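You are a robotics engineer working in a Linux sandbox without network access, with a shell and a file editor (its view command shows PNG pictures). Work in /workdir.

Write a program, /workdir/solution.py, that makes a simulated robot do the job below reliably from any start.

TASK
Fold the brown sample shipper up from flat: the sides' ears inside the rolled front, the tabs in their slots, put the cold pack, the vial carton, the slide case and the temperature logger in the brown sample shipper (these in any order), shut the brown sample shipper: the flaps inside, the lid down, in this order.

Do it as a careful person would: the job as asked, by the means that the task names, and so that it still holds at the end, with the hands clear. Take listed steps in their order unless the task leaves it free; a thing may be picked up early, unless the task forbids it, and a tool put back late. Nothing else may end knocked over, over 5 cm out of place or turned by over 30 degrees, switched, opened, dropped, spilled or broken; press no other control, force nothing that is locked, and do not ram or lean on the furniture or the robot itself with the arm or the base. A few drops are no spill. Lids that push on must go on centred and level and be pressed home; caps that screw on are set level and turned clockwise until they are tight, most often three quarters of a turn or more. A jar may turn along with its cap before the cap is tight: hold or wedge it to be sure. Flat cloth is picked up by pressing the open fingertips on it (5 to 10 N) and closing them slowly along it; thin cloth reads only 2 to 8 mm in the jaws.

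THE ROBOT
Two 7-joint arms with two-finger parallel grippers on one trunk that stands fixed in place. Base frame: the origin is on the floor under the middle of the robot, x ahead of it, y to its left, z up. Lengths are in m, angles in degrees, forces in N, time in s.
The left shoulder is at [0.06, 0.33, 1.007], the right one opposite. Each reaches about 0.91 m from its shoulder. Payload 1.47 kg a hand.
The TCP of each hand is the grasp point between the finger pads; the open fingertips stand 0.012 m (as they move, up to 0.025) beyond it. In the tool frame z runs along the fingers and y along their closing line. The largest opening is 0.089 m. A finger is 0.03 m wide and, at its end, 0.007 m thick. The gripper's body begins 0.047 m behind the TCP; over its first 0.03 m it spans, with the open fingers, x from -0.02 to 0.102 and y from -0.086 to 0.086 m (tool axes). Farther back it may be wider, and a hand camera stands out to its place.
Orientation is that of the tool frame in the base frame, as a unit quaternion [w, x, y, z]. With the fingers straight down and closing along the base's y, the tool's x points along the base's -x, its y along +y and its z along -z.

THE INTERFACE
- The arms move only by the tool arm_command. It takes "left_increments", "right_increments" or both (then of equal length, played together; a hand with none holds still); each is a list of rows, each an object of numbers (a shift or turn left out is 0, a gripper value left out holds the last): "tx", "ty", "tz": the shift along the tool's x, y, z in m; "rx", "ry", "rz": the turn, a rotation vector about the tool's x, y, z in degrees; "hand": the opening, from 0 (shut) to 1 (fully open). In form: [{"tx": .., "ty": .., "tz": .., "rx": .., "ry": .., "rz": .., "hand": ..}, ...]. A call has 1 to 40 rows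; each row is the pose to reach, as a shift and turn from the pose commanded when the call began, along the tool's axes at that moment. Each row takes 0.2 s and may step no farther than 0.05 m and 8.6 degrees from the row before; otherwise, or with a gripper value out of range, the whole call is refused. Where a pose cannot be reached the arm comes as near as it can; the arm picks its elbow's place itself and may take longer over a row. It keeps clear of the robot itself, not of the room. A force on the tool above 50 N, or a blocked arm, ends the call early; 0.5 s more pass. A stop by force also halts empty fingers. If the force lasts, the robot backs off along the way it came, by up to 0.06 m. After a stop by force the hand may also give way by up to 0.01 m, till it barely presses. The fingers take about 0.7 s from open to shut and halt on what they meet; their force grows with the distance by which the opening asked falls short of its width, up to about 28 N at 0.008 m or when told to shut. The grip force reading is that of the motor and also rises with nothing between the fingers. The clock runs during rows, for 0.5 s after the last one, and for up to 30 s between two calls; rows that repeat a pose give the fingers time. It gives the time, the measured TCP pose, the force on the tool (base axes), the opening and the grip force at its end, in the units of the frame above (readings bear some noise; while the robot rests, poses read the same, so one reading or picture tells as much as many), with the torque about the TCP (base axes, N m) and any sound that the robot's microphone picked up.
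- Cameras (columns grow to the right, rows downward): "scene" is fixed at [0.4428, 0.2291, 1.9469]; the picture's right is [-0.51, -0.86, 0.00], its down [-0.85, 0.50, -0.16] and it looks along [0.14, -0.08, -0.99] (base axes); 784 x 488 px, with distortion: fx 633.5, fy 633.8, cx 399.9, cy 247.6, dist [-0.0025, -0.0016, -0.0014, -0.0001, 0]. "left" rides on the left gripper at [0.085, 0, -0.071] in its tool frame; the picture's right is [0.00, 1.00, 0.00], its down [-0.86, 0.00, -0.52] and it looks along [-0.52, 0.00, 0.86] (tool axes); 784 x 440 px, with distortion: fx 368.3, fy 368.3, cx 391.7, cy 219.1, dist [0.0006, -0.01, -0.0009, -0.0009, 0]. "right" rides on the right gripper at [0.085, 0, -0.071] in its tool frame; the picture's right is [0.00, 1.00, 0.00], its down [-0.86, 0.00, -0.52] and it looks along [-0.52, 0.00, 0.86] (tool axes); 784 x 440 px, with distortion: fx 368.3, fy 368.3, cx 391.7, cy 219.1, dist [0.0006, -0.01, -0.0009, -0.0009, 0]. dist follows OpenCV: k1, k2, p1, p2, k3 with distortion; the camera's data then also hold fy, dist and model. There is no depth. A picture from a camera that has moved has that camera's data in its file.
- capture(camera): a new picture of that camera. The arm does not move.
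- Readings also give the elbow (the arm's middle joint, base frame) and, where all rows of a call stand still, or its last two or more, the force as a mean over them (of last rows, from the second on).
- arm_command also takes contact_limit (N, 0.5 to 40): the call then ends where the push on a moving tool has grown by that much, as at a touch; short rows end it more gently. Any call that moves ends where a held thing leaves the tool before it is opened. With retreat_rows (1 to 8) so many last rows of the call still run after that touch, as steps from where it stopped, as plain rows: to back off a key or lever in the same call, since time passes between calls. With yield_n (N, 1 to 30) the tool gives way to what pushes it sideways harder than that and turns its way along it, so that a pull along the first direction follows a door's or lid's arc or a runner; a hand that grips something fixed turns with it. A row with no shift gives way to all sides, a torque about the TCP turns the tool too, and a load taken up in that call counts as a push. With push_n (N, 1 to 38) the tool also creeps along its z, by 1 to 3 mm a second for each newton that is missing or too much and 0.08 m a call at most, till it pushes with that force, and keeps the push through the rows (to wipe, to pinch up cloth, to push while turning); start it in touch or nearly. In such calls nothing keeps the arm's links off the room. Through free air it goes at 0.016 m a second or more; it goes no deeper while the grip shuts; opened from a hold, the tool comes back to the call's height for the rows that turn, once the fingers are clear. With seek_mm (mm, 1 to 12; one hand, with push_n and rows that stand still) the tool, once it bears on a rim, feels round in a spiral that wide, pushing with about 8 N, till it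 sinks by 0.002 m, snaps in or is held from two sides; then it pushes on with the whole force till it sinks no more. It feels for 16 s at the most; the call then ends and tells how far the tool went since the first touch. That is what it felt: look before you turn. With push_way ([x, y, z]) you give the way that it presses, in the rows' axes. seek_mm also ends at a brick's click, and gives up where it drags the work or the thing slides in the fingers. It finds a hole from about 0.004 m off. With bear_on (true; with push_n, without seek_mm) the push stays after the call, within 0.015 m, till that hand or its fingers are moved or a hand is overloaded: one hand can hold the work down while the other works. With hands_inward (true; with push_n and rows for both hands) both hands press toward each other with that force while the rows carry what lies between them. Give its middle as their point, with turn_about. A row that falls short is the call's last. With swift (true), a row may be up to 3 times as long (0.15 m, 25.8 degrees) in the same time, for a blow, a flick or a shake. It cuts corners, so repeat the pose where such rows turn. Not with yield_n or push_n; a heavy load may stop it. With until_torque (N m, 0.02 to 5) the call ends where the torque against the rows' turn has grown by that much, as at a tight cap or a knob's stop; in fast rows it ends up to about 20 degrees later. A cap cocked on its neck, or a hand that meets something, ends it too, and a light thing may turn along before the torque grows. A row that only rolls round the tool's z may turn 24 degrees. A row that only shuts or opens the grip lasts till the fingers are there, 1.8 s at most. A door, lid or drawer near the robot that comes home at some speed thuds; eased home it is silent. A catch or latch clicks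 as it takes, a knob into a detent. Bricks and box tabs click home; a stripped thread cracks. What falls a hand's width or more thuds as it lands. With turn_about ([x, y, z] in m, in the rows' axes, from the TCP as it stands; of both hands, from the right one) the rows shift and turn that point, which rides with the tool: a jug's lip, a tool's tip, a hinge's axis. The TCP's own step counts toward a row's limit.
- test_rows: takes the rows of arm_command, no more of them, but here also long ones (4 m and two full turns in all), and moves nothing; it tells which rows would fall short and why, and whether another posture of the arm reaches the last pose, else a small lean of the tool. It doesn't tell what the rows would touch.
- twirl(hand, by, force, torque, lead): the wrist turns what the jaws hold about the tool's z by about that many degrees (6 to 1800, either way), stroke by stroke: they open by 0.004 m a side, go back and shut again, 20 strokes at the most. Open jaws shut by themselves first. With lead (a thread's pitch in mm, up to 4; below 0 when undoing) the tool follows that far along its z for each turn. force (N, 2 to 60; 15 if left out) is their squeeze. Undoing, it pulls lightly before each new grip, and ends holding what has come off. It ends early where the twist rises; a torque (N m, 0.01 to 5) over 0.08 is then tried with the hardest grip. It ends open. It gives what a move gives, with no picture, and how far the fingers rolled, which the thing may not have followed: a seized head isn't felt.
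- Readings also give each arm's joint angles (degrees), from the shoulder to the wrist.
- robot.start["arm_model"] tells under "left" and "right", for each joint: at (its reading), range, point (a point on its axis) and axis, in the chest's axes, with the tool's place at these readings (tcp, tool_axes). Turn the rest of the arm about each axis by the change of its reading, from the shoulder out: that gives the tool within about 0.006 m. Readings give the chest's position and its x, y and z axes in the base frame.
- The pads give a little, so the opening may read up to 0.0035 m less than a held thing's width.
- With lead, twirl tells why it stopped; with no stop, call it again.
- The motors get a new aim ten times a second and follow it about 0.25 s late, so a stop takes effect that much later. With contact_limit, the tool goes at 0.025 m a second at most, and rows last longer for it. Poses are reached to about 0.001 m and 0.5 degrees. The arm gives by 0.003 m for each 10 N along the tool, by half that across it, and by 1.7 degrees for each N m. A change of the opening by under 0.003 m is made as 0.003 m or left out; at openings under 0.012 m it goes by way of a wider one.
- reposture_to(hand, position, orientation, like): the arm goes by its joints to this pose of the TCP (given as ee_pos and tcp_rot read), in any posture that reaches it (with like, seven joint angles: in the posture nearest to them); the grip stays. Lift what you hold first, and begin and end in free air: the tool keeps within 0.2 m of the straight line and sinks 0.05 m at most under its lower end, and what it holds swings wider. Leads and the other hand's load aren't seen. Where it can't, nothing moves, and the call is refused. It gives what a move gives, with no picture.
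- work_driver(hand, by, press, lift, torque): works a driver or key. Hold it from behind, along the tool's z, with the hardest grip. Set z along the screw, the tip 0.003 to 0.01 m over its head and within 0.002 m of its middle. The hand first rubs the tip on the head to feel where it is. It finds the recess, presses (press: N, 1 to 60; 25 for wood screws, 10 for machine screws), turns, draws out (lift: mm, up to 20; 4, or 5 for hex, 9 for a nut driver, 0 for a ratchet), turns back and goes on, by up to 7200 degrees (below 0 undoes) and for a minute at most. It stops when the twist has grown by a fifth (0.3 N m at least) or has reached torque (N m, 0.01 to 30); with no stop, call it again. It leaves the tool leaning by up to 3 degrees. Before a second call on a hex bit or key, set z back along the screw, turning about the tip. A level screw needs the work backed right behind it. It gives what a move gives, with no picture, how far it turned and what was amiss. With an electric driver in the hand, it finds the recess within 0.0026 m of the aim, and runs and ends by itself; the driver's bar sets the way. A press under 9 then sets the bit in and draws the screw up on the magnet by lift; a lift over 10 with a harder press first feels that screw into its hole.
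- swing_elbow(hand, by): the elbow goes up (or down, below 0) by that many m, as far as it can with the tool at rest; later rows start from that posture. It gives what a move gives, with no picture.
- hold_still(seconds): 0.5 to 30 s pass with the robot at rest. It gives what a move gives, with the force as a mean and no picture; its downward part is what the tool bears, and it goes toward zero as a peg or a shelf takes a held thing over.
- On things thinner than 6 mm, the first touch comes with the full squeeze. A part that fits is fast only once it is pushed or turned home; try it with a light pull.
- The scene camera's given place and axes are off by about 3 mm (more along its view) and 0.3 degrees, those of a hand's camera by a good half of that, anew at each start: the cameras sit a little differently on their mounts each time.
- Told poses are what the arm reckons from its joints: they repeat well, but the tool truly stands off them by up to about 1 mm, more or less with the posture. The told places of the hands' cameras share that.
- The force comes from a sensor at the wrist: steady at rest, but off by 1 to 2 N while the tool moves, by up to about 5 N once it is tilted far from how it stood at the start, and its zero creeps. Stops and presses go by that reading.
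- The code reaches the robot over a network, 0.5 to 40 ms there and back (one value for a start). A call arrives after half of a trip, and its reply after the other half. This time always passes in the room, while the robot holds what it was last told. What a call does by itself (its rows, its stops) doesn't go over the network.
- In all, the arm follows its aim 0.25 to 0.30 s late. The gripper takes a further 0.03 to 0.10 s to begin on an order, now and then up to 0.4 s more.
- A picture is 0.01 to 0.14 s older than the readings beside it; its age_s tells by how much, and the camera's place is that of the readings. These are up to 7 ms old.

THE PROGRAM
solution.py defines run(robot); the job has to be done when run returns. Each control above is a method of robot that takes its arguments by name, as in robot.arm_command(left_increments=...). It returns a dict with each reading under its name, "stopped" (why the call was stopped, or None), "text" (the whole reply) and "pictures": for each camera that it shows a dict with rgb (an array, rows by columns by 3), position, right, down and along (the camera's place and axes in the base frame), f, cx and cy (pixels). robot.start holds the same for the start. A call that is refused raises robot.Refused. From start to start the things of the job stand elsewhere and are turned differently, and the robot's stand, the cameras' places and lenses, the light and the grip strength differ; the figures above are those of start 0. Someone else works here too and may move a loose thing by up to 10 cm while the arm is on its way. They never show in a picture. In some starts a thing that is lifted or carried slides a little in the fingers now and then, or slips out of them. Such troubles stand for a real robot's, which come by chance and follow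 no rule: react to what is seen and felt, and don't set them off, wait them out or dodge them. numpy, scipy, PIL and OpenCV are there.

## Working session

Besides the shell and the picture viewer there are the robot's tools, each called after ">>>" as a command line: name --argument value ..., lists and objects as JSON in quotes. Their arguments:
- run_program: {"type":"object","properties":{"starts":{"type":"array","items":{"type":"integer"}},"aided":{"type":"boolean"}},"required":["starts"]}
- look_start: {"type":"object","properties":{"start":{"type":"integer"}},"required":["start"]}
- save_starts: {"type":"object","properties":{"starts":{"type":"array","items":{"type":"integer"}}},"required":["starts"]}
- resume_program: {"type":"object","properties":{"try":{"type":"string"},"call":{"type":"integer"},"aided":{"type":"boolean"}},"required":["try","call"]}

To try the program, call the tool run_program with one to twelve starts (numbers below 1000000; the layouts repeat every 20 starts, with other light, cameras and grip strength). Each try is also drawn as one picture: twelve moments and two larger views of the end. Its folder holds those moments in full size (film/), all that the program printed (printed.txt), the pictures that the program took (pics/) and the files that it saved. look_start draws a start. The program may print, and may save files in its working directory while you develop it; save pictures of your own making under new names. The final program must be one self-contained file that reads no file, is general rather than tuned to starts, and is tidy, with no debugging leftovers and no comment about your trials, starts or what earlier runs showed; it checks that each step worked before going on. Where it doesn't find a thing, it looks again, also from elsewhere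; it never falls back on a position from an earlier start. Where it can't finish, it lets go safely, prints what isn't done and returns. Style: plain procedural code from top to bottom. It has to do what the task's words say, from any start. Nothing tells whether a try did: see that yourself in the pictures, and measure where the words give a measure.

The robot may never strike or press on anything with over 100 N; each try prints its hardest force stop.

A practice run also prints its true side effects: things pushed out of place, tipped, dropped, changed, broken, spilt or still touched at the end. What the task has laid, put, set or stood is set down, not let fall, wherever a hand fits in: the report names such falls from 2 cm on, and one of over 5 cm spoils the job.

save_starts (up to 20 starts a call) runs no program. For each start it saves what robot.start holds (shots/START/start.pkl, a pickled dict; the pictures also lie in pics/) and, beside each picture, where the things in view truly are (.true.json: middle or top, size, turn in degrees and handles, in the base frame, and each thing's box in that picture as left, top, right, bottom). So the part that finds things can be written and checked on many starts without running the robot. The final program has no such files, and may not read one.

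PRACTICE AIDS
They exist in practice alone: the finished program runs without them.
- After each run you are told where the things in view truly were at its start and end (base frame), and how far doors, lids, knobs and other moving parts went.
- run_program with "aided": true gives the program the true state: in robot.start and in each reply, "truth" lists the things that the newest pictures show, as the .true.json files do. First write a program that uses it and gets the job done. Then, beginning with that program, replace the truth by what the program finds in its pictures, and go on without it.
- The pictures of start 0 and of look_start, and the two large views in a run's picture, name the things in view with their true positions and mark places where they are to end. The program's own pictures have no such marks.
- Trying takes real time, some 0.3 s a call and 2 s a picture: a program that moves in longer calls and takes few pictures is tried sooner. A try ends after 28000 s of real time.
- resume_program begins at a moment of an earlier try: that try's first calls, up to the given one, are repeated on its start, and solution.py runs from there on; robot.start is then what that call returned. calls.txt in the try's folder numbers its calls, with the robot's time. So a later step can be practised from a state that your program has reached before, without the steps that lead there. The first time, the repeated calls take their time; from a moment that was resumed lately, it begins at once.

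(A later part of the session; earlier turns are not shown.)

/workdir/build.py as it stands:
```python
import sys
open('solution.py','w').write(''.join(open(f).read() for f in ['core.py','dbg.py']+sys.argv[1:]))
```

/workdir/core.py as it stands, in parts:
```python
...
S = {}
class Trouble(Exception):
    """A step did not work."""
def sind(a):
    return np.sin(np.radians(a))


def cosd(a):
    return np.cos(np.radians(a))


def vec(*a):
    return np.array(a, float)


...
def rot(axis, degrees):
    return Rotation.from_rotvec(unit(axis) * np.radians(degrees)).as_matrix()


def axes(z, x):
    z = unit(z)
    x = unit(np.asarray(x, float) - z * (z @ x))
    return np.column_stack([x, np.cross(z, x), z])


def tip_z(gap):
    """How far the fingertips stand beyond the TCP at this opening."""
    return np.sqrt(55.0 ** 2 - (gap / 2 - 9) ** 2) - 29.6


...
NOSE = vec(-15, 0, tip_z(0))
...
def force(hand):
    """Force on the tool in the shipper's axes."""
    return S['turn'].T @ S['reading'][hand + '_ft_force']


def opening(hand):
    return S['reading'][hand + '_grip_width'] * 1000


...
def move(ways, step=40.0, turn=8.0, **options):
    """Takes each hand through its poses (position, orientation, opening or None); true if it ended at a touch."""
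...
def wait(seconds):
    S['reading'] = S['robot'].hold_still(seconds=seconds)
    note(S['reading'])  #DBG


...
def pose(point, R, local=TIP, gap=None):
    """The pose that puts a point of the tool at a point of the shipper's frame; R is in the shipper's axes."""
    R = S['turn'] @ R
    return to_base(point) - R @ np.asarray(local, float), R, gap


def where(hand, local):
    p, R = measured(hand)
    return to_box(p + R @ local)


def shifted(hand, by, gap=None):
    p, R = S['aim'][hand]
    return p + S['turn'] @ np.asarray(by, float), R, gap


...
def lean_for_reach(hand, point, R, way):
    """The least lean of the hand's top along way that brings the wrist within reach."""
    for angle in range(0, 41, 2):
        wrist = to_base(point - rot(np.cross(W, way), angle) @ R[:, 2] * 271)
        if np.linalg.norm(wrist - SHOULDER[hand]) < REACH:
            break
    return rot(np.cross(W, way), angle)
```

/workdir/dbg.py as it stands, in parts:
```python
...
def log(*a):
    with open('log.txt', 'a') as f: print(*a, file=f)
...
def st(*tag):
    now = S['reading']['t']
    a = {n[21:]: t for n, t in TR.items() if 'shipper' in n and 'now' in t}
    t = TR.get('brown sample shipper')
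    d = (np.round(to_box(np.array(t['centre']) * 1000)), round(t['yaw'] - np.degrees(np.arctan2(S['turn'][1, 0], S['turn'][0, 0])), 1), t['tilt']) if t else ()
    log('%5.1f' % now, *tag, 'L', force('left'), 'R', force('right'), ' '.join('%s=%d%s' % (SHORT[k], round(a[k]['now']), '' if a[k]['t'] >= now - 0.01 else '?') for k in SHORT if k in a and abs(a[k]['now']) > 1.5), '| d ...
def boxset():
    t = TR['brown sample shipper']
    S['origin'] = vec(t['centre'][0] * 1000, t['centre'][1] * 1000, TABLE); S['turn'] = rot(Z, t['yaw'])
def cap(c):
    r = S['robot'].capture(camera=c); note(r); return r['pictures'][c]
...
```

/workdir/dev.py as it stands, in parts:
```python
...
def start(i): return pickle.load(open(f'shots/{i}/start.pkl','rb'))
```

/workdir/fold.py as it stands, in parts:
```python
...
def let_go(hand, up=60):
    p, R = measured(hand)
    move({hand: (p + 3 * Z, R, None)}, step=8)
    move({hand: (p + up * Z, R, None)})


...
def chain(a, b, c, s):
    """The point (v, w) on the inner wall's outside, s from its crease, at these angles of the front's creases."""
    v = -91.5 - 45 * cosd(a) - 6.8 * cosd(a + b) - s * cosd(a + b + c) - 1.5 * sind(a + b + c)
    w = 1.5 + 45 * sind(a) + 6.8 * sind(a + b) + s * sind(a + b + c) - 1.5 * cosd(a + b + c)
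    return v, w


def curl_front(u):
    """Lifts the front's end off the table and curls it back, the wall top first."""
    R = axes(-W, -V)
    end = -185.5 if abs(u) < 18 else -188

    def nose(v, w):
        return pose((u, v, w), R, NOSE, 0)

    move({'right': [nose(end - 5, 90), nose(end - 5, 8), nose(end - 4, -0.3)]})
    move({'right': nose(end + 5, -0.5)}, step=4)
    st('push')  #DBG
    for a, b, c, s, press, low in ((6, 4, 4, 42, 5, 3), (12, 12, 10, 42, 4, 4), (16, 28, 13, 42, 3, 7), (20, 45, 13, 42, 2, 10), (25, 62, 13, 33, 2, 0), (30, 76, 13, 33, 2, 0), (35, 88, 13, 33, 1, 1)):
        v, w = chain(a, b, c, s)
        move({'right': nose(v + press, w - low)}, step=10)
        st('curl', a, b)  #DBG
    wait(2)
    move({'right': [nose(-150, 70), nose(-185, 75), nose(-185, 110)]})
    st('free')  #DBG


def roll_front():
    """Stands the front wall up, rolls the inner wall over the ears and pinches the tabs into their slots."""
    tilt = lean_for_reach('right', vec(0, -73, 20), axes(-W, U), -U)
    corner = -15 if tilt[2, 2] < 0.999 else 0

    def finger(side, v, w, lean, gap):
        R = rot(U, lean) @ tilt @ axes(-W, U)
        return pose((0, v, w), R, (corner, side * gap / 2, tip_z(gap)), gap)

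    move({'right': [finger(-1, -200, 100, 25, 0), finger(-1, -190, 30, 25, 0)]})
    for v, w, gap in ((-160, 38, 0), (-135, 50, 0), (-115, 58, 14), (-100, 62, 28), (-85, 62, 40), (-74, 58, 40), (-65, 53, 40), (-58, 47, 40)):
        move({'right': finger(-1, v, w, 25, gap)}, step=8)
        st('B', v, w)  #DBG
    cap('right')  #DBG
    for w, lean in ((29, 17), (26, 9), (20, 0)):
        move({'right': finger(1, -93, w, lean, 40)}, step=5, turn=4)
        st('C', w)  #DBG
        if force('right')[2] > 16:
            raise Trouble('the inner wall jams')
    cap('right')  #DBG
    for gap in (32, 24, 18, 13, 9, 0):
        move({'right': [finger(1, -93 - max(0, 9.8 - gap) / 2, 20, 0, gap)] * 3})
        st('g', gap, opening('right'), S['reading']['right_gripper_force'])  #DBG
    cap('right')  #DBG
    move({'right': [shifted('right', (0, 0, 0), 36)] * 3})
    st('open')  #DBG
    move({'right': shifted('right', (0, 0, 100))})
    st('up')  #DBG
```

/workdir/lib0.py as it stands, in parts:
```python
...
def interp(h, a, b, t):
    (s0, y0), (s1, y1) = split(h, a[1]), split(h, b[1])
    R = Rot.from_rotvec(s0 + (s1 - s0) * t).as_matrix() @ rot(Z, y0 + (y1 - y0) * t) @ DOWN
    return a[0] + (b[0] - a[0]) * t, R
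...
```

View /workdir/start0/pics/000_scene.png

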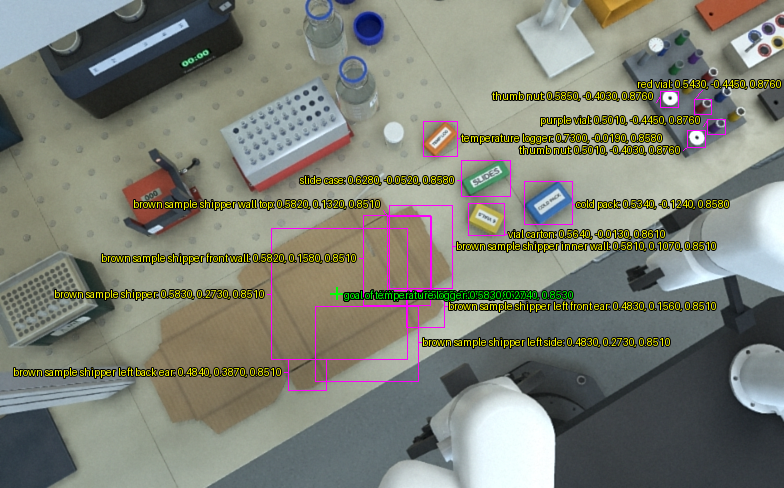

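```bash
cd /workdir && ls runs/022_start19 runs/022_start19/pics runs/022_start19/film; cat runs/022_start19/log.txt | cut -c1-200 | head -40; cat dev.py; cat e8.py
```

```text
runs/022_start19:
calls.txt
film
film.png
log.jsonl
log.txt
pics
printed.txt
solution.py

runs/022_start19/film:
00_0s.png
01_12s.png
02_30s.png
03_43s.png
04_60s.png
05_71s.png
06_88s.png
07_99s.png
08_116s.png
09_131s.png
10_156s.png
11_156s.png

runs/022_start19/pics:
000_left.json
000_left.png
000_right.json
000_right.png
000_scene.json
000_scene.png
100_right.json
100_right.png
105_right.json
105_right.png
113_right.json
113_right.png
120_left.json
120_left.png
121_right.json
121_right.png
122_scene.json
122_scene.png
   EXTRA 6.6 {'stopped in row 1 (right hand)': "the force on the tool changed by as much as was asked; the commanded pose now lies on the row's line, as far along as the tool got"}
  9.3 hold L [-0.3 -0.3  0.3] R [-2.7 -1.3 24.3]  | d [0. 0. 1.] 0.0 0
 13.1 push 44.49774516401675 -1.6776511391819895 L [-4.   1.4  0.2] R [ 6.8  3.9 20.7]  | d [0. 0. 1.] 0.0 0
 14.1 push 44.496362254284975 -1.79532995836405 L [-15.2   0.4   6.1] R [ 9.4  5.1 19.8]  | d [0. 0. 1.] 0.0 0
 14.9 push 44.44617851165856 -1.8244850335405545 L [-17.8   0.4   7.1] R [ 9.5  5.2 19.8]  | d [0. 0. 1.] 0.0 0
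 16.1 lift 17.31772377772552 L [-14.8  -1.1   0.2] R [ 9.4  4.8 20. ] LS=25 | d [1. 0. 1.] 0.0 0
 19.2 free L [-0.1 -0.4  0.2] R [ 7.4  2.9 21.4] LS=8 | d [0. 0. 1.] 0.0 0
 20.6 in L [-8.8 -0.2  2.3] R [ 7.7  3.  21.1] LS=6 | d [0. 0. 1.] 0.0 0
 22.0 45 L [-9.1 -0.3  0.7] R [ 7.5  2.8 21.1] LS=41 | d [0. 0. 1.] 0.0 0
 24.6 max -25.79797761995809 25.051824292689503 L [-8.9  0.2  7.5] R [ 7.5  2.9 21.2] LS=139 LFe=-7 LBe=-7 | d [0. 0. 1.] 0.0 0
 31.7 rest L [ 0.3 -0.3  0. ] R [ 7.   2.6 21.4] LS=82 | d [0. 0. 1.] 0.0 0
 36.0 ear L [0.3 0.2 0.2] R [ 6.5  1.8 21.8] LS=78 LBe=143 | d [0. 0. 1.] 0.0 0
   EXTRA 47.8 {'stopped in row 1 (right hand)': "the force on the tool changed by as much as was asked; the commanded pose now lies on the row's line, as far along as the tool got"}
 50.4 hold L [ 0.1 -0.5  0.1] R [-1.4 -3.2 23.5] LS=77 LBe=73 | d [-0.  1.  1.] 0.0 0
 54.3 push 45.046053328633505 -0.3071364784831303 L [10.6 -0.8  0.1] R [-10.4  -8.1  27. ] LS=77 LBe=73 | d [0. 0. 1.] 0.0 0
 55.3 push 44.940096901279034 1.417382602025782 L [15.7 -0.5 -0.8] R [-11.5  -8.7  27.5] LS=77 RS=2 LBe=73 | d [0. 0. 1.] 0.0 0
 56.1 push 44.68663564518177 2.08852991951062 L [17.6 -0.5 -0.7] R [-12.3  -8.   27.6] LS=77 RS=3 LBe=73 | d [0. 0. 1.] 0.0 0
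 57.3 lift 23.775389410850153 L [13.5 -0.3  2.1] R [-12.   -6.9  27.1] LS=77 RS=32 LBe=73 | d [-1.  1.  1.] 1.0 0
 60.5 free L [-0.2  0.7  1.4] R [-6.6 -2.  23.8] LS=77 RS=13 LBe=72 | d [3. 2. 1.] 1.0 0
 61.8 in L [13.7 -1.   2.3] R [-6.7 -2.1 24.1] LS=77 RS=18 LBe=72 | d [3. 2. 1.] 1.0 0
 63.2 45 L [ 6.2 -1.   0.1] R [-6.7 -2.1 23.8] LS=77 RS=51 LBe=72 | d [2. 2. 1.] 1.0 0
 65.8 max -24.57608266360308 26.833609682535894 L [ 9.5 -0.6  4.3] R [-6.7 -2.2 24. ] LS=77 RS=138 RFe=-5 LBe=72 RBe=-5 | d [2. 2. 1.] 1.0 0
 73.1 rest L [ 0.1 -0.6  0. ] R [-6.6 -2.  24. ] LS=77 RS=81 LBe=72 | d [2. 2. 1.] 1.0 0
 77.2 ear L [-0.4  0.4  0.2] R [-5.9 -1.2 23.3] LS=77 RS=80 LBe=72 RBe=140 | d [1. 0. 1.] 0.0 0
   EXTRA 92.3 {'stopped in row 1 (left hand)': "the force on the tool changed by as much as was asked; the commanded pose now lies on the row's line, as far along as the tool got"}
 94.1 hold L [-6.9 -1.6 20.5] R [ 0.4 -0.4 -0.1] LS=77 RS=78 LBe=72 RBe=70 | d [3. 0. 1.] 0.0 0
 98.6 ear L [-5.8 -1.5 20.4] R [ 0.  -0.5  0.3] LS=77 RS=77 RFe=143 LBe=72 RBe=70 | d [0. 0. 1.] 0.0 0
108.5 ear L [-4.2 -1.3 19.7] R [ 0.8 -0.4  0. ] LS=80 RS=77 LFe=141 RFe=72 LBe=72 RBe=70 | d [1. 1. 1.] 0.0 0
113.2 push L [-3.2  0.6 18.7] R [-1.4 -9.2  5.6] LS=78 RS=77 LFe=72 RFe=72 LBe=72 RBe=70 | d [1. 1. 1.] 0.0 0
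114.2 curl 6 4 L [-3.6  1.6 18.6] R [ 1.4 -7.1  0. ] LS=78 RS=77 LFe=72 RFe=72 LBe=72 RBe=70 FW=4 WT=3 IW=2 | d [1. 2. 1.] 0.0 0
115.2 curl 12 12 L [-3.4  2.4 18.2] R [ 2.2 -7.3  1.6] LS=78 RS=77 LFe=72 RFe=72 LBe=72 RBe=70 FW=9 WT=11 IW=10 | d [1. 2. 1.] 0.0 0
116.2 curl 16 28 L [-3.4  2.6 18.6] R [ 0.9 -5.5  2.5] LS=78 RS=77 LFe=72 RFe=72 LBe=72 RBe=70 FW=6 WT=31 IW=16 | d [1. 2. 1.] 0.0 0
117.9 curl 20 45 L [-3.8  2.4 19.1] R [0.6 0.  0.3] LS=78 RS=77 LFe=72 RFe=72 LBe=72 RBe=70 WT=11 | d [1. 2. 1.] 0.0 0
118.9 curl 25 62 L [-3.   2.1 18.6] R [0.1 0.1 0.1] LS=78 RS=77 LFe=72 RFe=72 LBe=72 RBe=70 WT=11 | d [1. 2. 1.] 0.0 0
119.9 curl 30 76 L [-3.1  2.2 18.6] R [ 0.5 -0.1 -0.1] LS=78 RS=77 LFe=72 RFe=72 LBe=72 RBe=70 WT=11 | d [1. 2. 1.] 0.0 0
120.9 curl 35 88 L [-3.2  1.9 18.8] R [0.2 0.4 0. ] LS=78 RS=77 LFe=72 RFe=72 LBe=72 RBe=70 WT=11 | d [1. 2. 1.] 0.0 0
124.8 free L [-3.4  2.5 17.8] R [0.1 0.3 0.2] LS=78 RS=77 LFe=72 RFe=72 LBe=72 RBe=70 WT=11 | d [1. 2. 1.] 0.0 0
129.7 B -160 38 L [-2.8  1.9 18.2] R [ 0.5 -0.1  0.1] LS=78 RS=77 LFe=72 RFe=72 LBe=72 RBe=70 WT=11 | d [0. 0. 1.] 0.0 0
131.1 B -135 50 L [-2.5  1.7 18.4] R [ 0.6 -0.4  0. ] LS=78 RS=77 LFe=72 RFe=72 LBe=72 RBe=70 WT=11 | d [0. 0. 1.] 0.0 0
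132.1 B -115 58 L [-2.8  1.9 18.4] R [-0.1 -0.3  0.1] LS=78 RS=77 LFe=72 RFe=72 LBe=72 RBe=70 WT=11 | d [0. 0. 1.] 0.0 0
import numpy as np, cv2, json, pickle
from PIL import Image
def load(f):
    c=json.load(open(f.replace('.png','.json'))); c['rgb']=np.array(Image.open(f).convert('RGB')); return c
def project(c,P):
    d=np.asarray(P,float)-np.array(c['position'])
    z=d@np.array(c['along']); x=d@np.array(c['right'])/z; y=d@np.array(c['down'])/z
    k1,k2,p1,p2,k3=c.get('dist',[0]*5); r2=x*x+y*y; r2=np.minimum(r2,4); g=1+k1*r2+k2*r2*r2+k3*r2**3
    u=x*g+2*p1*x*y+p2*(r2+2*x*x); v=y*g+p1*(r2+2*y*y)+2*p2*x*y
    u=np.where(z>0.01,u,1e3)
    return np.stack([c['f']*u+c['cx'],c.get('fy',c['f'])*v+c['cy']],-1)
def ortho(c,o,yaw,z,ur,vr,res):
    # rows: u (box x) downward; columns: v (box y) to the right
    u=np.arange(ur[0],ur[1],res); v=np.arange(vr[0],vr[1],res)
    U,V=np.meshgrid(u,v,indexing='ij'); a=np.radians(yaw)
    P=np.stack([o[0]+U*np.cos(a)-V*np.sin(a),o[1]+U*np.sin(a)+V*np.cos(a),np.full(U.shape,z)],-1)
    px=project(c,P).astype(np.float32)
    return cv2.remap(c['rgb'],px[...,0],px[...,1],cv2.INTER_CUBIC)
def grid(im,ur,vr,res,stepm=0.02):
    im=im.copy()
    for u in np.arange(np.ceil(ur[0]/stepm)*stepm,ur[1],stepm):
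        r=int(round((u-ur[0])/res)); im[r:r+1,::4]=(0,0,255); cv2.putText(im,'%d'%round(u*1000),(2,r-2),0,0.4,(255,255,0))
    for v in np.arange(np.ceil(vr[0]/stepm)*stepm,vr[1],stepm):
        r=int(round((v-vr[0])/res)); im[::4,r:r+1]=(0,0,255); cv2.putText(im,'%d'%round(v*1000),(r+2,12),0,0.4,(255,255,0))
    return im
def truth(i):
    T={}
    for c in ['scene','left','right']:
        for t in json.load(open(f'shots/{i}/pics/000_{c}.true.json'))['things']: T[t['name']]=t
    return T
def start(i): return pickle.load(open(f'shots/{i}/start.pkl','rb'))
def run(robot):
    init(robot); boxset()
    try: job()
    except Fail as e: print('FAIL', e); show()
    cap('left'); cap('right'); cap('scene'); st('end')
def job():
    def lead(v, w, lean, g):
        return pose((0, v, w), (0, sind(lean), -cosd(lean)), U, (0, -g / 2, tipz(g)), g)
    def trail(v, w, lean, g):
        return pose((0, v, w), (0, sind(lean), -cosd(lean)), U, (0, g / 2, tipz(g)), g)
    go(right=lead(-200, 100, 25, 0))
    go(right=lead(-195, 33, 25, 0)); st('low')
    go(right=[lead(-170, 36, 25, 0), lead(-140, 55, 25, 0), lead(-115, 68, 25, 0)], step=0.012); st('A')
    go(right=[lead(-100, 72, 25, 14), lead(-92, 73, 25, 28), lead(-84, 73, 25, 40)], step=0.012); st('B0')
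    for v, w in ((-76, 70), (-68, 64), (-62, 56), (-58, 48)):
        go(right=lead(v, w, 25, 40), step=0.005); st('B')
        if w == 64: cap('right')
    cap('right')
    for w, lean in ((29, 17), (26, 9), (20, 0)):
        go(right=trail(-93, w, lean, 40), step=0.005, turn=4); st('C')
    cap('right')
    for g in (32, 24, 18, 13, 9, 0):
        r = go(right=[trail(-93 - max(0, 9.8 - g) / 2, 20, 0, g)] * 3); st('g%d' % g); print(r['right_grip_width'], r['right_gripper_force'])
        if g == 0: print(r['text'][:900])
    cap('right')
    p, R = S['cmd']['right']
    go(right=[(p, R, 0.4)] * 3); st('open')
    go(right=(p + Z * 0.1, R)); st('up')
    release('left'); wait(3); st('free')
```

```bash
cd /workdir && for s in 19 8 7; do echo == $s; cut -c1-110 runs/022_start$s/calls.txt | awk '$0 ~ /10[0-9]\.|11[0-4]\./' ; done; head -3 runs/022_start19/calls.txt; cat runs/019_start19/printed.txt | cut -c1-220 | head -50
```

```text
== 19
53 101.0 s arm_command
54 104.0 s arm_command
55 105.8 s arm_command
56 108.5 s arm_command
57 110.1 s arm_command
58 112.1 s arm_command
59 113.2 s arm_command
60 114.2 s arm_command
== 8
53 102.0 s arm_command
54 104.6 s arm_command
55 106.3 s arm_command
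56 108.2 s arm_command
57 109.4 s arm_command
58 110.3 s arm_command
59 111.3 s arm_command
60 112.2 s arm_command
61 113.2 s arm_command
62 114.1 s arm_command
== 7
54 102.6 s arm_command
55 104.5 s arm_command
56 107.1 s arm_command
57 108.7 s arm_command
58 110.7 s arm_command
59 111.8 s arm_command
60 112.8 s arm_command
61 113.8 s arm_command
1 1.4 s arm_command
2 5.4 s arm_command
3 6.6 s arm_command
113.8 low      L [-1.6  1.8 18.3] R [ 0.3 -0.2  0.1] LS=66 RS=66 LFe=72 RFe=72 LBe=72 RBe=72 FW=22 WT=16 | d [0. 0. 1.] -1.0 0
116.2 A        L [-1.6  2.  18.3] R [ 1.3 -2.   2. ] LS=66 RS=66 LFe=72 RFe=72 LBe=72 RBe=72 FW=47 WT=52 IW=10 | d [0. 0. 1.] -1.0 0
117.4 B0       L [-1.3  1.8 18.3] R [-0.5 -0.7  2.3] LS=65 RS=65 LFe=87 RFe=87 LBe=72 RBe=72 FW=77 WT=45 IW=7 | d [0. 0. 1.] -1.0 0
118.4 B        L [-1.5  1.7 18.2] R [-0.4 -1.2  3.1] LS=65 RS=65 LFe=96 RFe=96 LBe=72 RBe=72 FW=82 WT=46 IW=8 | d [0. 0. 1.] -1.0 0
119.4 B        L [-1.3  2.  18. ] R [ 0.1 -0.7  4.2] LS=66 RS=66 LFe=107 RFe=107 LBe=72 RBe=72 FW=88 WT=48 IW=9 | d [0. 0. 1.] -1.0 0
120.4 B        L [-1.6  1.6 18.2] R [-0.1  0.5  7.1] LS=70 RS=70 LFe=118 RFe=118 LBe=72 RBe=72 FW=94 WT=51 IW=10 | d [0. 0. 1.] -1.0 0
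121.4 B        L [-0.8  1.8 17.8] R [-1.9 -1.  11.2] LS=74 RS=74 LFe=126 RFe=126 LBe=72 RBe=72 FW=98 WT=52 IW=12 | d [0. 0. 1.] -1.0 0
122.4 C        L [-0.7  1.5 17.6] R [-2.6  1.1 16.7] LS=75 RS=74 LFe=128 RFe=128 LBe=72 RBe=72 FW=98 WT=54 IW=14 | d [0. 0. 1.] -1.0 0
124.0 C        L [-0.8  1.7 17.2] R [-2.5  0.1 22. ] LS=76 RS=75 LFe=129 RFe=130 LBe=72 RBe=72 FW=97 WT=55 IW=16 | d [0. 0. 1.] -1.0 0
125.2 C        L [-1.2  1.7 17.6] R [ 0.7 -4.3  8.8] LS=74 RS=75 LFe=124 RFe=125 LBe=72 RBe=72 FW=97 WT=56 IW=9 | d [0. 0. 1.] -1.0 0
126.4 g32      L [-1.1  2.  17.7] R [ 0.5 -5.2  8.7] LS=73 RS=75 LFe=118 RFe=116 LBe=72 RBe=72 FW=94 WT=52 IW=12 | d [0. 0. 1.] -1.0 0
0.0371 12.4
127.6 g24      L [-1.2  2.  17.6] R [ 0.8 -4.1  8.5] LS=75 RS=76 LFe=117 RFe=114 LBe=72 RBe=72 FW=93 WT=56 IW=13 | d [0. 0. 1.] -1.0 0
0.0323 14.1
128.8 g18      L [-1.4  1.8 18.1] R [2.4 0.  5.6] LS=75 RS=76 LFe=115 RFe=113 LBe=72 RBe=72 FW=91 WT=57 IW=13 | d [0. 0. 1.] -1.0 0
0.0323 13.6
STOP stopped in row 3 (right hand): the held thing left the tool; the commanded pose is now the measured one
FAIL stopped in row 3 (right hand): the held thing left the tool; the commanded pose is now the measured one
 t=130.3
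   left [0.4699 0.2357 0.8817] err [0.  0.2 0.5] 0.1 F [-1.4, 0.6, 2.5] w 0.0 q [89.4, -39.0, -86.8, 138.6, -13.0, 43.1, -78.3]
   right [0.4708 0.1173 0.9014] err [0. 0. 0.] 0.0 F [1.0, -0.1, 1.8] w 0.0323 q [78.4, 35.8, -41.2, 87.5, 25.6, 65.5, 33.1]
130.3 end      L [-1.4  0.6  2.5] R [ 1.  -0.1  1.8] LS=74 RS=76 LFe=113 RFe=110 LBe=72 RBe=72 FW=90 WT=59 IW=12 | d [0. 0. 1.] -1.0 0
```

```bash
cd /workdir && python3 - <<'E'
import re
s=open('fold.py').read()
a=s.index('def curl_front'); b=s.index('def roll_front')
s=s[:a]+'''def curl_front(u):
    """Lifts the front's end off the table and curls it back, the wall top first."""
    R = axes(-W, -V)
    end = -185.5 if abs(u) < 18 else -188

    def nose(v, w):
        return pose((u, v, w), R, NOSE, 0)

    move({'right': [nose(end - 5, 90), nose(end - 5, 8), nose(end - 4, -0.3)]})
    move({'right': nose(end + 5, -0.5)}, step=4)
    st('push')  #DBG
    for a, k, d in ((10, 6, 3), (20, 6, 4), (30, 8, 8), (40, 10, 14)):
        move({'right': nose(-91.5 - 94 * cosd(a) + k, 1.5 + 94 * sind(a) - d)}, step=10)
        st('curl', a, where('right', NOSE))  #DBG
    for v, w in ((-140, 50), (-128, 50), (-118, 48), (-110, 44)):
        move({'right': nose(v, w)}, step=10)
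        st('curl2', where('right', NOSE))  #DBG
    wait(4)
    move({'right': [nose(-140, 50), nose(-185, 60), nose(-185, 110)]})
    st('free')  #DBG


'''+s[b:]
open('fold.py','w').write(s)
E
cat > j2.py <<'E'
def job():
    curl_front(0); boxset()
    roll_front()
    let_go('left'); wait(3); st('free')
E
python3 build.py fold.py j2.py
```

```text
(no output)
```

>>> resume_program --try "runs/022_start19" --call 56 --aided true

```text
start 19: the program ran to its end; ended at 158 s after 41 calls; force stops 0; side effects: none; picture: runs/023_start19/film.png
truly, at the start (base frame, m): brown sample shipper middle [0.465, 0.198, 0.851], turned 0.0 degrees; cold pack middle [0.414, -0.04, 0.858], turned -74.0 degrees; brown sample shipper inside top [0.465, 0.2, 0.853], turned 0.0 degrees; vial carton middle [0.506, -0.083, 0.861], turned -88.0 degrees; slide case middle [0.571, -0.143, 0.858], turned -96.0 degrees; temperature logger middle [0.645, -0.132, 0.858], turned -81.0 degrees; brown sample shipper left side middle [0.366, 0.198, 0.851], turned to -0.0 degrees (shut 90.0, open 0.0); brown sample shipper inner wall middle [0.465, 0.033, 0.851], turned to 0.0 degrees (shut 90.0, open 0.0); brown sample shipper left front ear middle [0.366, 0.081, 0.851], turned to -0.0 degrees (shut 90.0, open 0.0); brown sample shipper wall top middle [0.465, 0.058, 0.851], turned to 0.0 degrees (shut 90.0, open 0.0); brown sample shipper left back ear middle [0.366, 0.312, 0.851], turned to 0.0 degrees (shut 90.0, open 0.0); brown sample shipper front wall middle [0.465, 0.084, 0.851], turned to -0.0 degrees (shut 90.0, open 0.0); brown sample shipper back wall middle [0.465, 0.313, 0.851], turned to -0.0 degrees (shut 90.0, open 0.0); brown sample shipper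 right side middle [0.564, 0.198, 0.851], turned to 0.0 degrees (shut 90.0, open 0.0); brown sample shipper right front ear middle [0.564, 0.082, 0.851], turned to -0.0 degrees (shut 90.0, open 0.0); brown sample shipper left lid wing middle [0.375, 0.424, 0.851], turned to 0.0 degrees (shut 90.0, open 0.0)
truly, at the end (base frame, m): brown sample shipper middle [0.471, 0.203, 0.852], turned 0.0 degrees; cold pack middle [0.414, -0.04, 0.858], turned -74.0 degrees; brown sample shipper inside top [0.471, 0.205, 0.853], turned 0.0 degrees; vial carton middle [0.506, -0.083, 0.861], turned -88.0 degrees; slide case middle [0.571, -0.143, 0.858], turned -96.0 degrees; temperature logger middle [0.645, -0.132, 0.858], turned -81.0 degrees; brown sample shipper left back ear middle [0.414, 0.299, 0.879], turned to 72.5 degrees (shut 90.0, open 0.0); brown sample shipper left side middle [0.39, 0.203, 0.874], turned to 77.1 degrees (shut 90.0, open 0.0); brown sample shipper right back ear middle [0.53, 0.3, 0.879], turned to 70.4 degrees (shut 90.0, open 0.0); brown sample shipper right side middle [0.553, 0.203, 0.874], turned to 76.9 degrees (shut 90.0, open 0.0); brown sample shipper back wall middle [0.472, 0.317, 0.852], turned to -0.0 degrees (shut 90.0, open 0.0); brown sample shipper right front ear middle [0.526, 0.106, 0.88], turned to 71.6 degrees (shut 90.0, open 0.0); brown sample shipper left front ear middle [0.416, 0.106, 0.879], turned to 71.4 degrees (shut 90.0, open 0.0); brown sample shipper front wall middle [0.471, 0.089, 0.852], turned to 0.2 degrees (shut 90.0, open 0.0); brown sample shipper wall top middle [0.471, 0.063, 0.852], turned to 14.0 degrees (shut 90.0, open 0.0); brown sample shipper inner wall middle [0.471, 0.038, 0.858], turned to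 -1.4 degrees (shut 90.0, open 0.0)
truly, parts that move: brown sample shipper left side turns from 90 (shut) to 0 (open) degrees: -0 at the start, -0.1 to 140.5 on the way, 77.1 at the end; brown sample shipper inner wall turns from 90 (shut) to 0 (open) degrees: 0 at the start, -1.5 to 14.7 on the way, -1.4 at the end; brown sample shipper left front ear turns from 90 (shut) to 0 (open) degrees: -0 at the start, -12.6 to 141.4 on the way, 71.4 at the end; brown sample shipper wall top turns from 90 (shut) to 0 (open) degrees: 0 at the start, 0 to 22.2 on the way, 14 at the end; brown sample shipper left back ear turns from 90 (shut) to 0 (open) degrees: 0 at the start, -12.6 to 142.8 on the way, 72.5 at the end; brown sample shipper front wall turns from 90 (shut) to 0 (open) degrees: -0 at the start, -0 to 9 on the way, 0.2 at the end; brown sample shipper back wall turns from 90 (shut) to 0 (open) degrees: -0 at the start, -0 to 0.1 on the way, -0 at the end; brown sample shipper right side turns from 90 (shut) to 0 (open) degrees: 0 at the start, 0 to 140.1 on the way, 76.9 at the end
```

```bash
cd /workdir && cut -c1-200 runs/023_start19/log.txt | sed 's/LS=7. RS=7. LFe=7. RFe=7. LBe=7. RBe=7.//' | head -12; python3 - <<'E'
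import json
for l in list(open('/workdir/runs/023_start19/log.jsonl'))[:5]:
    r=json.loads(l); print(r['t'], r['right_ee_pos'], r['right_tcp_rot'], r['right_ft_force'])
E
```

```text
112.0 push L [-3.8 -0.6 19.2] R [-1.6 -7.1  4.6]  | d [0. 0. 1.] 0.0 0
113.0 curl 10 [   0.7 -184.3   12.6] L [-3.9  0.3 19. ] R [ 0.9 -6.   0. ]  FW=5 WT=3 IW=3 | d [0. 1. 1.] 0.0 0
114.0 curl 20 [   0.5 -180.4   28. ] L [-3.9  0.8 19.1] R [ 0.1 -7.2  0.7]  FW=9 WT=9 IW=8 | d [0. 1. 1.] 0.0 0
115.0 curl 30 [   1.7 -170.9   40.4] L [-3.1  2.1 19. ] R [-1.  -7.8  2.8]  FW=8 WT=22 IW=15 | d [1. 2. 1.] 0.0 0
116.1 curl 40 [  -0.4 -154.2   47.6] L [-3.3  2.1 19. ] R [ 0.3  0.2 -0.2]  WT=14 | d [1. 2. 1.] 0.0 0
117.1 curl2 [  -0.1 -140.9   49.8] L [-3.2  2.  19.2] R [ 0.5 -0.2 -0.3]  WT=14 | d [1. 2. 1.] 0.0 0
118.1 curl2 [   0.2 -129.1   49.9] L [-3.1  1.9 19.1] R [ 0.8 -0.3  0. ]  WT=14 | d [1. 2. 1.] 0.0 0
119.0 curl2 [   0.4 -119.2   47.6] L [-3.1  1.7 19.1] R [0.1 0.  0.2]  WT=14 | d [1. 2. 1.] 0.0 0
119.8 curl2 [   0.3 -110.3   43.9] L [-3.1  1.9 18.8] R [ 0.3  0.1 -0.2]  WT=14 | d [1. 2. 1.] 0.0 0
125.9 free L [-2.6  1.7 18.6] R [ 0.3  0.  -0.3]  WT=14 | d [1. 2. 1.] 0.0 0
131.5 B -160 38 L [-2.4  1.6 18.6] R [ 0.5 -0.5  0. ]  WT=14 | d [0. 0. 1.] 0.0 0
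132.9 B -135 50 L [-2.4  1.3 18.6] R [0.5 0.  0.1]  WT=14 | d [0. 0. 1.] 0.0 0
110.9 [0.471, -0.0041, 0.8747] [0.003, 0.707, -0.707, -0.001] [0.0, 0.4, 0.9]
112.0 [0.4715, 0.0004, 0.8747] [-0.005, -0.705, 0.709, 0.0] [-1.6, -7.1, 4.6]
113.0 [0.4718, 0.002, 0.8874] [-0.007, -0.705, 0.709, -0.002] [0.9, -6.0, 0.0]
114.0 [0.4716, 0.0059, 0.9028] [-0.007, -0.705, 0.71, -0.002] [0.1, -7.2, 0.7]
115.0 [0.4727, 0.0153, 0.9152] [-0.005, -0.705, 0.709, -0.002] [-1.0, -7.8, 2.8]
```

```bash
cd /workdir && python3 - <<'E'
s=open('fold.py').read()
a=s.index('def curl_front')
s=s[:a]+'''def curl_front(u):
    """Lifts the front's end off the table and curls it back, the wall top first."""
    R = axes(-W, -V)
    end = -185.5 if abs(u) < 18 else -188

    def nose(v, w):
        return pose((u, v, w), R, NOSE, 0)

    move({'right': [nose(end - 5, 90), nose(end - 5, 8), nose(end - 4, -0.3)]})
    move({'right': nose(end + 5, -0.5)}, step=4)
    st('push')  #DBG
    for a, k, d in ((10, 6, 3), (20, 6, 3), (30, 7, 4)):
        move({'right': nose(-91.5 - 94 * cosd(a) + k, 1.5 + 94 * sind(a) - d)}, step=10)
        st('curl', a, where('right', NOSE))  #DBG
    wait(2)
    move({'right': [nose(end - 6, 35), nose(end - 5, 1)]})
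    st('free')  #DBG
    for a, b, c, s, press, low in ((3, 18, 3, 42, 4, 12), (10, 28, 13, 42, 4, 12), (12, 45, 14, 42, 3, 12), (14, 62, 14, 30, 3, 0), (16, 76, 14, 30, 2, 0), (18, 88, 14, 30, 2, 1), (20, 98, 14, 30, 1, 2)):
        v, w = chain(a, b, c, s)
        move({'right': nose(v + press, w - low)}, step=10)
        st('curl', a, b, where('right', NOSE))  #DBG
    wait(4)
    move({'right': [nose(-135, 52), nose(-175, 60), nose(-175, 110)]})
    st('free')  #DBG


def roll_front():
    """Stands the front wall up, rolls the inner wall over the ears and pinches the tabs into their slots."""
    tilt = lean_for_reach('right', vec(0, -73, 20), axes(-W, U), -U)
    corner = -15 if tilt[2, 2] < 0.999 else 0

    def finger(side, v, w, lean, gap):
        R = rot(U, lean) @ tilt @ axes(-W, U)
        return pose((0, v, w), R, (corner, side * gap / 2, tip_z(gap)), gap)

    move({'right': [finger(-1, -185, 100, 30, 0), finger(-1, -180, 32, 30, 0)]})
    for a, b, c, gap in ((10, 60, 5, 0), (25, 66, 10, 0), (40, 70, 12, 0), (55, 72, 12, 14), (66, 74, 12, 26), (76, 76, 12, 36), (84, 80, 14, 38), (88, 88, 16, 38)):
        v, w = chain(a, b, c, 28)
        move({'right': finger(-1, v - np.interp(a, [50, 80], [5, 0]), w, np.interp(a, [40, 88], [30, 22]), gap)}, step=8)
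        st('B', a, round(v), round(w))  #DBG
        if force('right')[2] > 18:
            raise Trouble('the inner wall jams')
    cap('right')  #DBG
    for w, lean, gap in ((27, 14, 36), (24, 7, 33), (21, 0, 28)):
        move({'right': finger(1, -93, w, lean, gap)}, step=5, turn=4)
        st('C', w, opening('right'))  #DBG
        if force('right')[2] > 18:
            raise Trouble('the inner wall jams')
    cap('right')  #DBG
    for gap in (22, 17, 13, 9, 0):
        move({'right': [finger(1, -93 - max(0, 9.8 - gap) / 2, 18, 0, gap)] * 3})
        st('g', gap, opening('right'), S['reading']['right_gripper_force'])  #DBG
    cap('right')  #DBG
    move({'right': [shifted('right', (0, 0, 0), 36)] * 3})
    st('open')  #DBG
    move({'right': shifted('right', (0, 0, 100))})
    st('up')  #DBG
'''
open('fold.py','w').write(s)
E
python3 build.py fold.py j2.py
```

```text
(no output)
```

>>> resume_program --try "runs/022_start19" --call 56 --aided true

```text
start 19: the program ran to its end; ended at 162 s after 44 calls; force stops 0; side effects: none; picture: runs/024_start19/film.png
truly, at the start (base frame, m): brown sample shipper middle [0.465, 0.198, 0.851], turned 0.0 degrees; cold pack middle [0.414, -0.04, 0.858], turned -74.0 degrees; brown sample shipper inside top [0.465, 0.2, 0.853], turned 0.0 degrees; vial carton middle [0.506, -0.083, 0.861], turned -88.0 degrees; slide case middle [0.571, -0.143, 0.858], turned -96.0 degrees; temperature logger middle [0.645, -0.132, 0.858], turned -81.0 degrees; brown sample shipper left side middle [0.366, 0.198, 0.851], turned to -0.0 degrees (shut 90.0, open 0.0); brown sample shipper inner wall middle [0.465, 0.033, 0.851], turned to 0.0 degrees (shut 90.0, open 0.0); brown sample shipper left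 front ear middle [0.366, 0.081, 0.851], turned to -0.0 degrees (shut 90.0, open 0.0); brown sample shipper wall top middle [0.465, 0.058, 0.851], turned to 0.0 degrees (shut 90.0, open 0.0); brown sample shipper left back ear middle [0.366, 0.312, 0.851], turned to 0.0 degrees (shut 90.0, open 0.0); brown sample shipper front wall middle [0.465, 0.084, 0.851], turned to -0.0 degrees (shut 90.0, open 0.0); brown sample shipper back wall middle [0.465, 0.313, 0.851], turned to -0.0 degrees (shut 90.0, open 0.0); brown sample shipper right side middle [0.564, 0.198, 0.851], turned to 0.0 degrees (shut 90.0, open 0.0); brown sample shipper right front ear middle [0.564, 0.082, 0.851], turned to -0.0 degrees (shut 90.0, open 0.0); brown sample shipper left lid wing middle [0.375, 0.424, 0.851], turned to 0.0 degrees (shut 90.0, open 0.0)
truly, at the end (base frame, m): brown sample shipper middle [0.471, 0.203, 0.851], turned 0.0 degrees; cold pack middle [0.414, -0.04, 0.858], turned -74.0 degrees; brown sample shipper inside top [0.471, 0.205, 0.853], turned 0.0 degrees; vial carton middle [0.506, -0.083, 0.861], turned -88.0 degrees; slide case middle [0.571, -0.143, 0.858], turned -96.0 degrees; temperature logger middle [0.645, -0.132, 0.858], turned -81.0 degrees; brown sample shipper left back ear middle [0.414, 0.299, 0.879], turned to 72.5 degrees (shut 90.0, open 0.0); brown sample shipper left side middle [0.389, 0.203, 0.874], turned to 77.1 degrees (shut 90.0, open 0.0); brown sample shipper right back ear middle [0.53, 0.299, 0.879], turned to 70.4 degrees (shut 90.0, open 0.0); brown sample shipper right side middle [0.553, 0.203, 0.874], turned to 76.9 degrees (shut 90.0, open 0.0); brown sample shipper back wall middle [0.472, 0.317, 0.852], turned to 0.0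 degrees (shut 90.0, open 0.0); brown sample shipper right front ear middle [0.526, 0.105, 0.88], turned to 71.6 degrees (shut 90.0, open 0.0); brown sample shipper left front ear middle [0.415, 0.106, 0.879], turned to 71.4 degrees (shut 90.0, open 0.0); brown sample shipper front wall middle [0.47, 0.089, 0.852], turned to 0.1 degrees (shut 90.0, open 0.0); brown sample shipper wall top middle [0.47, 0.063, 0.852], turned to 1.4 degrees (shut 90.0, open 0.0); brown sample shipper inner wall middle [0.47, 0.037, 0.852], turned to -1.1 degrees (shut 90.0, open 0.0)
truly, parts that move: brown sample shipper left side turns from 90 (shut) to 0 (open) degrees: -0 at the start, -0 to 79.6 on the way, 77.1 at the end; brown sample shipper inner wall turns from 90 (shut) to 0 (open) degrees: 0 at the start, -1.2 to 13.9 on the way, -1.1 at the end; brown sample shipper left front ear turns from 90 (shut) to 0 (open) degrees: -0 at the start, -0 to 141.4 on the way, 71.4 at the end; brown sample shipper wall top turns from 90 (shut) to 0 (open) degrees: 0 at the start, 0 to 16.1 on the way, 1.4 at the end; brown sample shipper left back ear turns from 90 (shut) to 0 (open) degrees: 0 at the start, 0 to 72.5 on the way, 72.5 at the end; brown sample shipper front wall turns from 90 (shut) to 0 (open) degrees: -0 at the start, -0 to 13.7 on the way, 0.1 at the end; brown sample shipper back wall turns from 90 (shut) to 0 (open) degrees: -0 at the start, -0 to 0.1 on the way, 0 at the end; brown sample shipper right side turns from 90 (shut) to 0 (open) degrees: 0 at the start, 0 to 76.9 on the way, 76.9 at the end
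```

```bash
cd /workdir && cut -c1-200 runs/024_start19/log.txt | sed 's/LBe=7. RBe=7.//' | head -42
```

```text
112.0 push L [-3.8 -0.6 19.2] R [-1.6 -7.1  4.6] LS=77 RS=77 LFe=72 RFe=72 RBe=70 | d [0. 0. 1.] 0.0 0
113.0 curl 10 [   0.7 -184.2   13.4] L [-3.7  0.5 19.3] R [ 0.8 -5.9  0. ] LS=77 RS=77 LFe=72 RFe=72 RBe=70 FW=5 WT=3 IW=3 | d [0. 1. 1.] 0.0 0
114.0 curl 20 [   0.7 -179.9   29.6] L [-3.3  0.8 19.1] R [ 0.1 -6.5  0.4] LS=77 RS=77 LFe=72 RFe=72 RBe=70 FW=10 WT=9 IW=8 | d [0. 1. 1.] 0.0 0
115.0 curl 30 [   0.8 -171.6   44. ] L [-3.4  1.3 19. ] R [-0.8 -7.3  2.1] LS=77 RS=77 LFe=72 RFe=72 RBe=70 FW=14 WT=16 IW=14 | d [1. 1. 1.] 0.0 0
118.7 free L [-3.7  2.  19.6] R [ 0.3  0.4 -0.2] LS=77 RS=77 LFe=72 RFe=72 RBe=70 | d [1. 2. 1.] 0.0 0
119.8 curl 3 18 [  -0.5 -178.7   10.3] L [-3.   1.2 19.5] R [ 0.4 -0.2 -0.2] LS=77 RS=77 LFe=72 RFe=72 RBe=70 | d [1. 2. 1.] 0.0 0
121.0 curl 10 28 [  -0.2 -165.4   33.4] L [-3.1  1.2 19. ] R [ 0.2  0.2 -0.4] LS=77 RS=77 LFe=72 RFe=72 RBe=70 | d [1. 2. 1.] 0.0 0
121.9 curl 12 45 [  -0.2 -152.3   43.5] L [-2.9  1.3 18.8] R [ 0.4 -0.1  0.1] LS=77 RS=77 LFe=72 RFe=72 RBe=70 | d [1. 2. 1.] 0.0 0
123.1 curl 14 62 [   0.3 -135.9   48.4] L [-3.   1.3 19.4] R [ 0.2 -0.1  0.1] LS=77 RS=77 LFe=72 RFe=72 RBe=70 | d [1. 2. 1.] 0.0 0
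123.8 curl 16 76 [   0.4 -126.6   49.8] L [-3.1  1.2 18.9] R [ 0.2 -0.3  0. ] LS=77 RS=77 LFe=72 RFe=72 RBe=70 | d [1. 2. 1.] 0.0 0
125.4 curl 18 88 [  -0.1 -117.2   48.3] L [-2.8  1.2 19. ] R [ 0.2  0.1 -0.1] LS=77 RS=77 LFe=72 RFe=72 RBe=70 | d [1. 2. 1.] 0.0 0
126.3 curl 20 98 [   0.3 -111.2   44.7] L [-2.9  1.4 18.8] R [ 0.6 -0.6  0. ] LS=77 RS=77 LFe=72 RFe=72 RBe=70 | d [1. 2. 1.] 0.0 0
132.5 free L [-2.5  1.1 18.7] R [ 0.4  0.2 -0.5] LS=77 RS=77 LFe=72 RFe=72 RBe=70 | d [1. 2. 1.] 0.0 0
137.4 B 10 -147 42 L [-2.4  1.3 18.3] R [0.3 0.1 0.2] LS=77 RS=77 LFe=72 RFe=72 RBe=70 | d [0. 0. 1.] 0.0 0
138.6 B 25 -128 55 L [-2.8  1.1 18.9] R [ 0.3 -0.2  0.4] LS=77 RS=77 LFe=72 RFe=72 RBe=70 | d [ 0. -1.  1.] 0.0 0
139.7 B 40 -110 61 L [-2.5  0.9 19. ] R [ 0.5 -0.1  0.4] LS=77 RS=77 LFe=72 RFe=72 RBe=70 | d [ 0. -1.  1.] 0.0 0
140.7 B 55 -93 63 L [-2.4  1.  18.8] R [0.1 0.2 0.2] LS=77 RS=77 LFe=72 RFe=72 RBe=70 | d [ 0. -1.  1.] 0.0 0
141.7 B 66 -81 61 L [-2.4  1.  18.9] R [0.4 0.  0.5] LS=77 RS=77 LFe=72 RFe=72 RBe=70 | d [ 0. -1.  1.] 0.0 0
142.8 B 76 -70 58 L [-2.3  1.  18.9] R [ 0.2 -1.   0. ] LS=77 RS=77 LFe=72 RFe=72 RBe=70 | d [ 0. -1.  1.] 0.0 0
143.8 B 84 -62 51 L [-2.2  1.1 18.8] R [0.5 0.1 0.7] LS=77 RS=77 LFe=72 RFe=72 RBe=70 | d [ 0. -1.  1.] 0.0 0
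144.8 B 88 -59 43 L [-2.4  1.1 18.9] R [ 0.1 -0.5  0. ] LS=77 RS=77 LFe=72 RFe=72 RBe=70 | d [ 0. -1.  1.] 0.0 0
146.0 C 27 36.0 L [-2.3  1.2 18.9] R [0.6 0.  0.4] LS=77 RS=77 LFe=72 RFe=72  | d [ 0. -1.  1.] 0.0 0
147.0 C 24 32.800000000000004 L [-2.4  0.8 19.3] R [ 0.3 -0.5 -0.8] LS=77 RS=77 LFe=72 RFe=72  | d [ 0. -1.  1.] 0.0 0
148.1 C 21 28.0 L [-2.2  1.1 18.7] R [ 0.5  0.  -0.3] LS=77 RS=77 LFe=72 RFe=72  | d [ 0. -1.  1.] 0.0 0
149.3 g 22 22.1 0.1 L [-2.5  0.9 18.9] R [ 0.4 -0.1 -0.5] LS=77 RS=77 LFe=72 RFe=72  | d [ 0. -1.  1.] 0.0 0
150.5 g 17 16.8 0.0 L [-2.2  1.1 18.7] R [0.4 0.  0. ] LS=77 RS=77 LFe=72 RFe=72  | d [ 0. -1.  1.] 0.0 0
151.7 g 13 12.8 0.1 L [-2.3  1.2 18.8] R [ 0.3  0.  -0.1] LS=77 RS=77 LFe=72 RFe=72  | d [ 0. -1.  1.] 0.0 0
152.9 g 9 8.0 0.1 L [-2.2  1.  18.7] R [0.5 0.2 0.1] LS=77 RS=77 LFe=72 RFe=72  | d [ 0. -1.  1.] 0.0 0
154.1 g 0 0.0 21.3 L [-1.9  0.9 18.7] R [ 0.   0.1 -0.2] LS=77 RS=77 LFe=71 RFe=72  | d [ 0. -1.  1.] 0.0 0
155.7 open L [-2.3  1.  18.6] R [ 0.2  0.  -0.2] LS=77 RS=77 LFe=71 RFe=72  | d [ 0. -1.  1.] 0.0 0
156.9 up L [-2.1  1.1 17.7] R [ 0.5 -0.3 -0.4] LS=77 RS=77 LFe=71 RFe=72  | d [ 0. -1.  1.] 0.0 0
162.2 free L [-0.7  0.   0.9] R [ 0.4 -0.1  0. ] LS=77 RS=77 LFe=71 RFe=72  | d [-1.  0.  1.] 0.0 0
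162.2 end L [-0.7  0.   0.9] R [ 0.4 -0.1  0. ] LS=77? RS=77? LFe=71? RFe=72? LBe=72? RBe=70? | d [-1.  0.  1.] 0.0 0
```

```bash
cd /workdir && python3 - <<'E'
from dev import *
s=start(19)
print(s.keys())
print(json.dumps(s['arm_model'],default=str)[:2200])
E
head -c 900 runs/024_start19/log.jsonl
```

```text
dict_keys(['stopped', 'text', 't', 'left_ee_pos', 'left_tcp_rot', 'left_ft_force', 'left_wrist_torque', 'left_grip_width', 'left_gripper_force', 'left_joint angles', 'left_elbow', 'right_ee_pos', 'right_tcp_rot', 'right_ft_force', 'right_wrist_torque', 'right_grip_width', 'right_gripper_force', 'right_joint angles', 'right_elbow', 'chest position', 'chest axes', 'pictures', 'arm_model'])
{"left": {"at": [75.12, -30.53, -30.35, 105.9, -15.15, 100.69, -134.52], "range": [[-175.0, 175.0], [-116.0, 118.0], [-175.0, 175.0], [-3.0, 181.0], [-175.0, 175.0], [-95.0, 178.0], [-175.0, 175.0]], "point": [[0.06, 0.33, 0.0], [0.06, 0.33, 0.0], [0.0218, 0.4739, 0.2524], [0.0574, 0.443, 0.2754], [0.2981, 0.2271, 0.4125], [0.2981, 0.2271, 0.4125], [0.3514, 0.1729, 0.3155]], "axis": [[0.0, 0.0, -1.0], [0.9664, 0.2569, 0.0], [0.1305, -0.491, -0.8613], [0.7222, 0.6423, -0.2567], [-0.689, 0.7006, -0.1856], [0.713, 0.7012, 0.0001], [-0.0001, 0.0, 1.0]], "slides": [false, false, false, false, false, false, false], "tcp": [0.3514, 0.1729, 0.1657], "tool_axes": [[-1.0, 0.0, -0.0001], [0.0, 1.0, 0.0], [0.0001, 0.0, -1.0]]}, "right": {"at": [58.6, -21.42, -19.74, 110.81, -7.22, 89.53, -139.9], "range": [[-175.0, 175.0], [-116.0, 118.0], [-175.0, 175.0], [-3.0, 181.0], [-175.0, 175.0], [-95.0, 178.0], [-175.0, 175.0]], "point": [[0.06, -0.33, 0.0], [0.06, -0.33, 0.0], [0.0042, -0.4213, 0.2728], [0.0434, -0.3913, 0.2908], [0.3117, -0.1771, 0.3645], [0.3117, -0.1771, 0.3645], [0.3698, -0.1283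, 0.2674]], "axis": [[0.0, 0.0, 1.0], [-0.8535, 0.5211, 0.0], [-0.1903, -0.3117, 0.9309], [-0.6395, 0.7588, 0.1233], [0.7638, 0.6453, -0.0095], [-0.6454, 0.7639, -0.0024], [0.0005, -0.0027, -1.0]], "slides": [false, false, false, false, false, false, false], "tcp": [0.3699, -0.1287, 0.1176], "tool_axes": [[-1.0, -0.0017, -0.0005], [-0.0017, 1.0, -0.0027], [0.0005, -0.0027, -1.0]]}}
{"t": 110.9, "left_ee_pos": [0.4679, 0.2353, 0.8812], "left_tcp_rot": [-0.184, -0.681, 0.685, -0.182], "left_ft_force": [-4.2, -1.5, 19.6], "left_wrist_torque": [0.0, 0.02, 0.02], "left_grip_width": 0.0, "left_gripper_force": 20.0, "left_joint angles": [77.1, -6.7, -76.0, 137.5, 32.2, 48.5, -111.7], "left_elbow": [0.1048, 0.362, 1.2988], "right_ee_pos": [0.471, -0.0041, 0.8747], "right_tcp_rot": [0.003, 0.707, -0.707, -0.001], "right_ft_force": [0.0, 0.4, 0.9], "right_wrist_torque": [-0.02, 0.01, 0.01], "right_grip_width": 0.0, "right_gripper_force": 20.0, "right_joint angles": [75.1, 21.0, -40.1, 111.3, 16.8, 53.8, 116.7], "right_elbow": [0.1289, -0.2011, 1.266]}
{"t": 112.0, "left_ee_pos": [0.468, 0.2357, 0.8812], "left_tcp_rot": [-0.183, -0.682, 0.684, -0.182], "left_ft_force": [-3.8, -0.6, 19.2], "left_wrist_torque": [0.06, 0.0, 0.02], "left_grip_width": 0.0, "left_gripper_force": 20
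```

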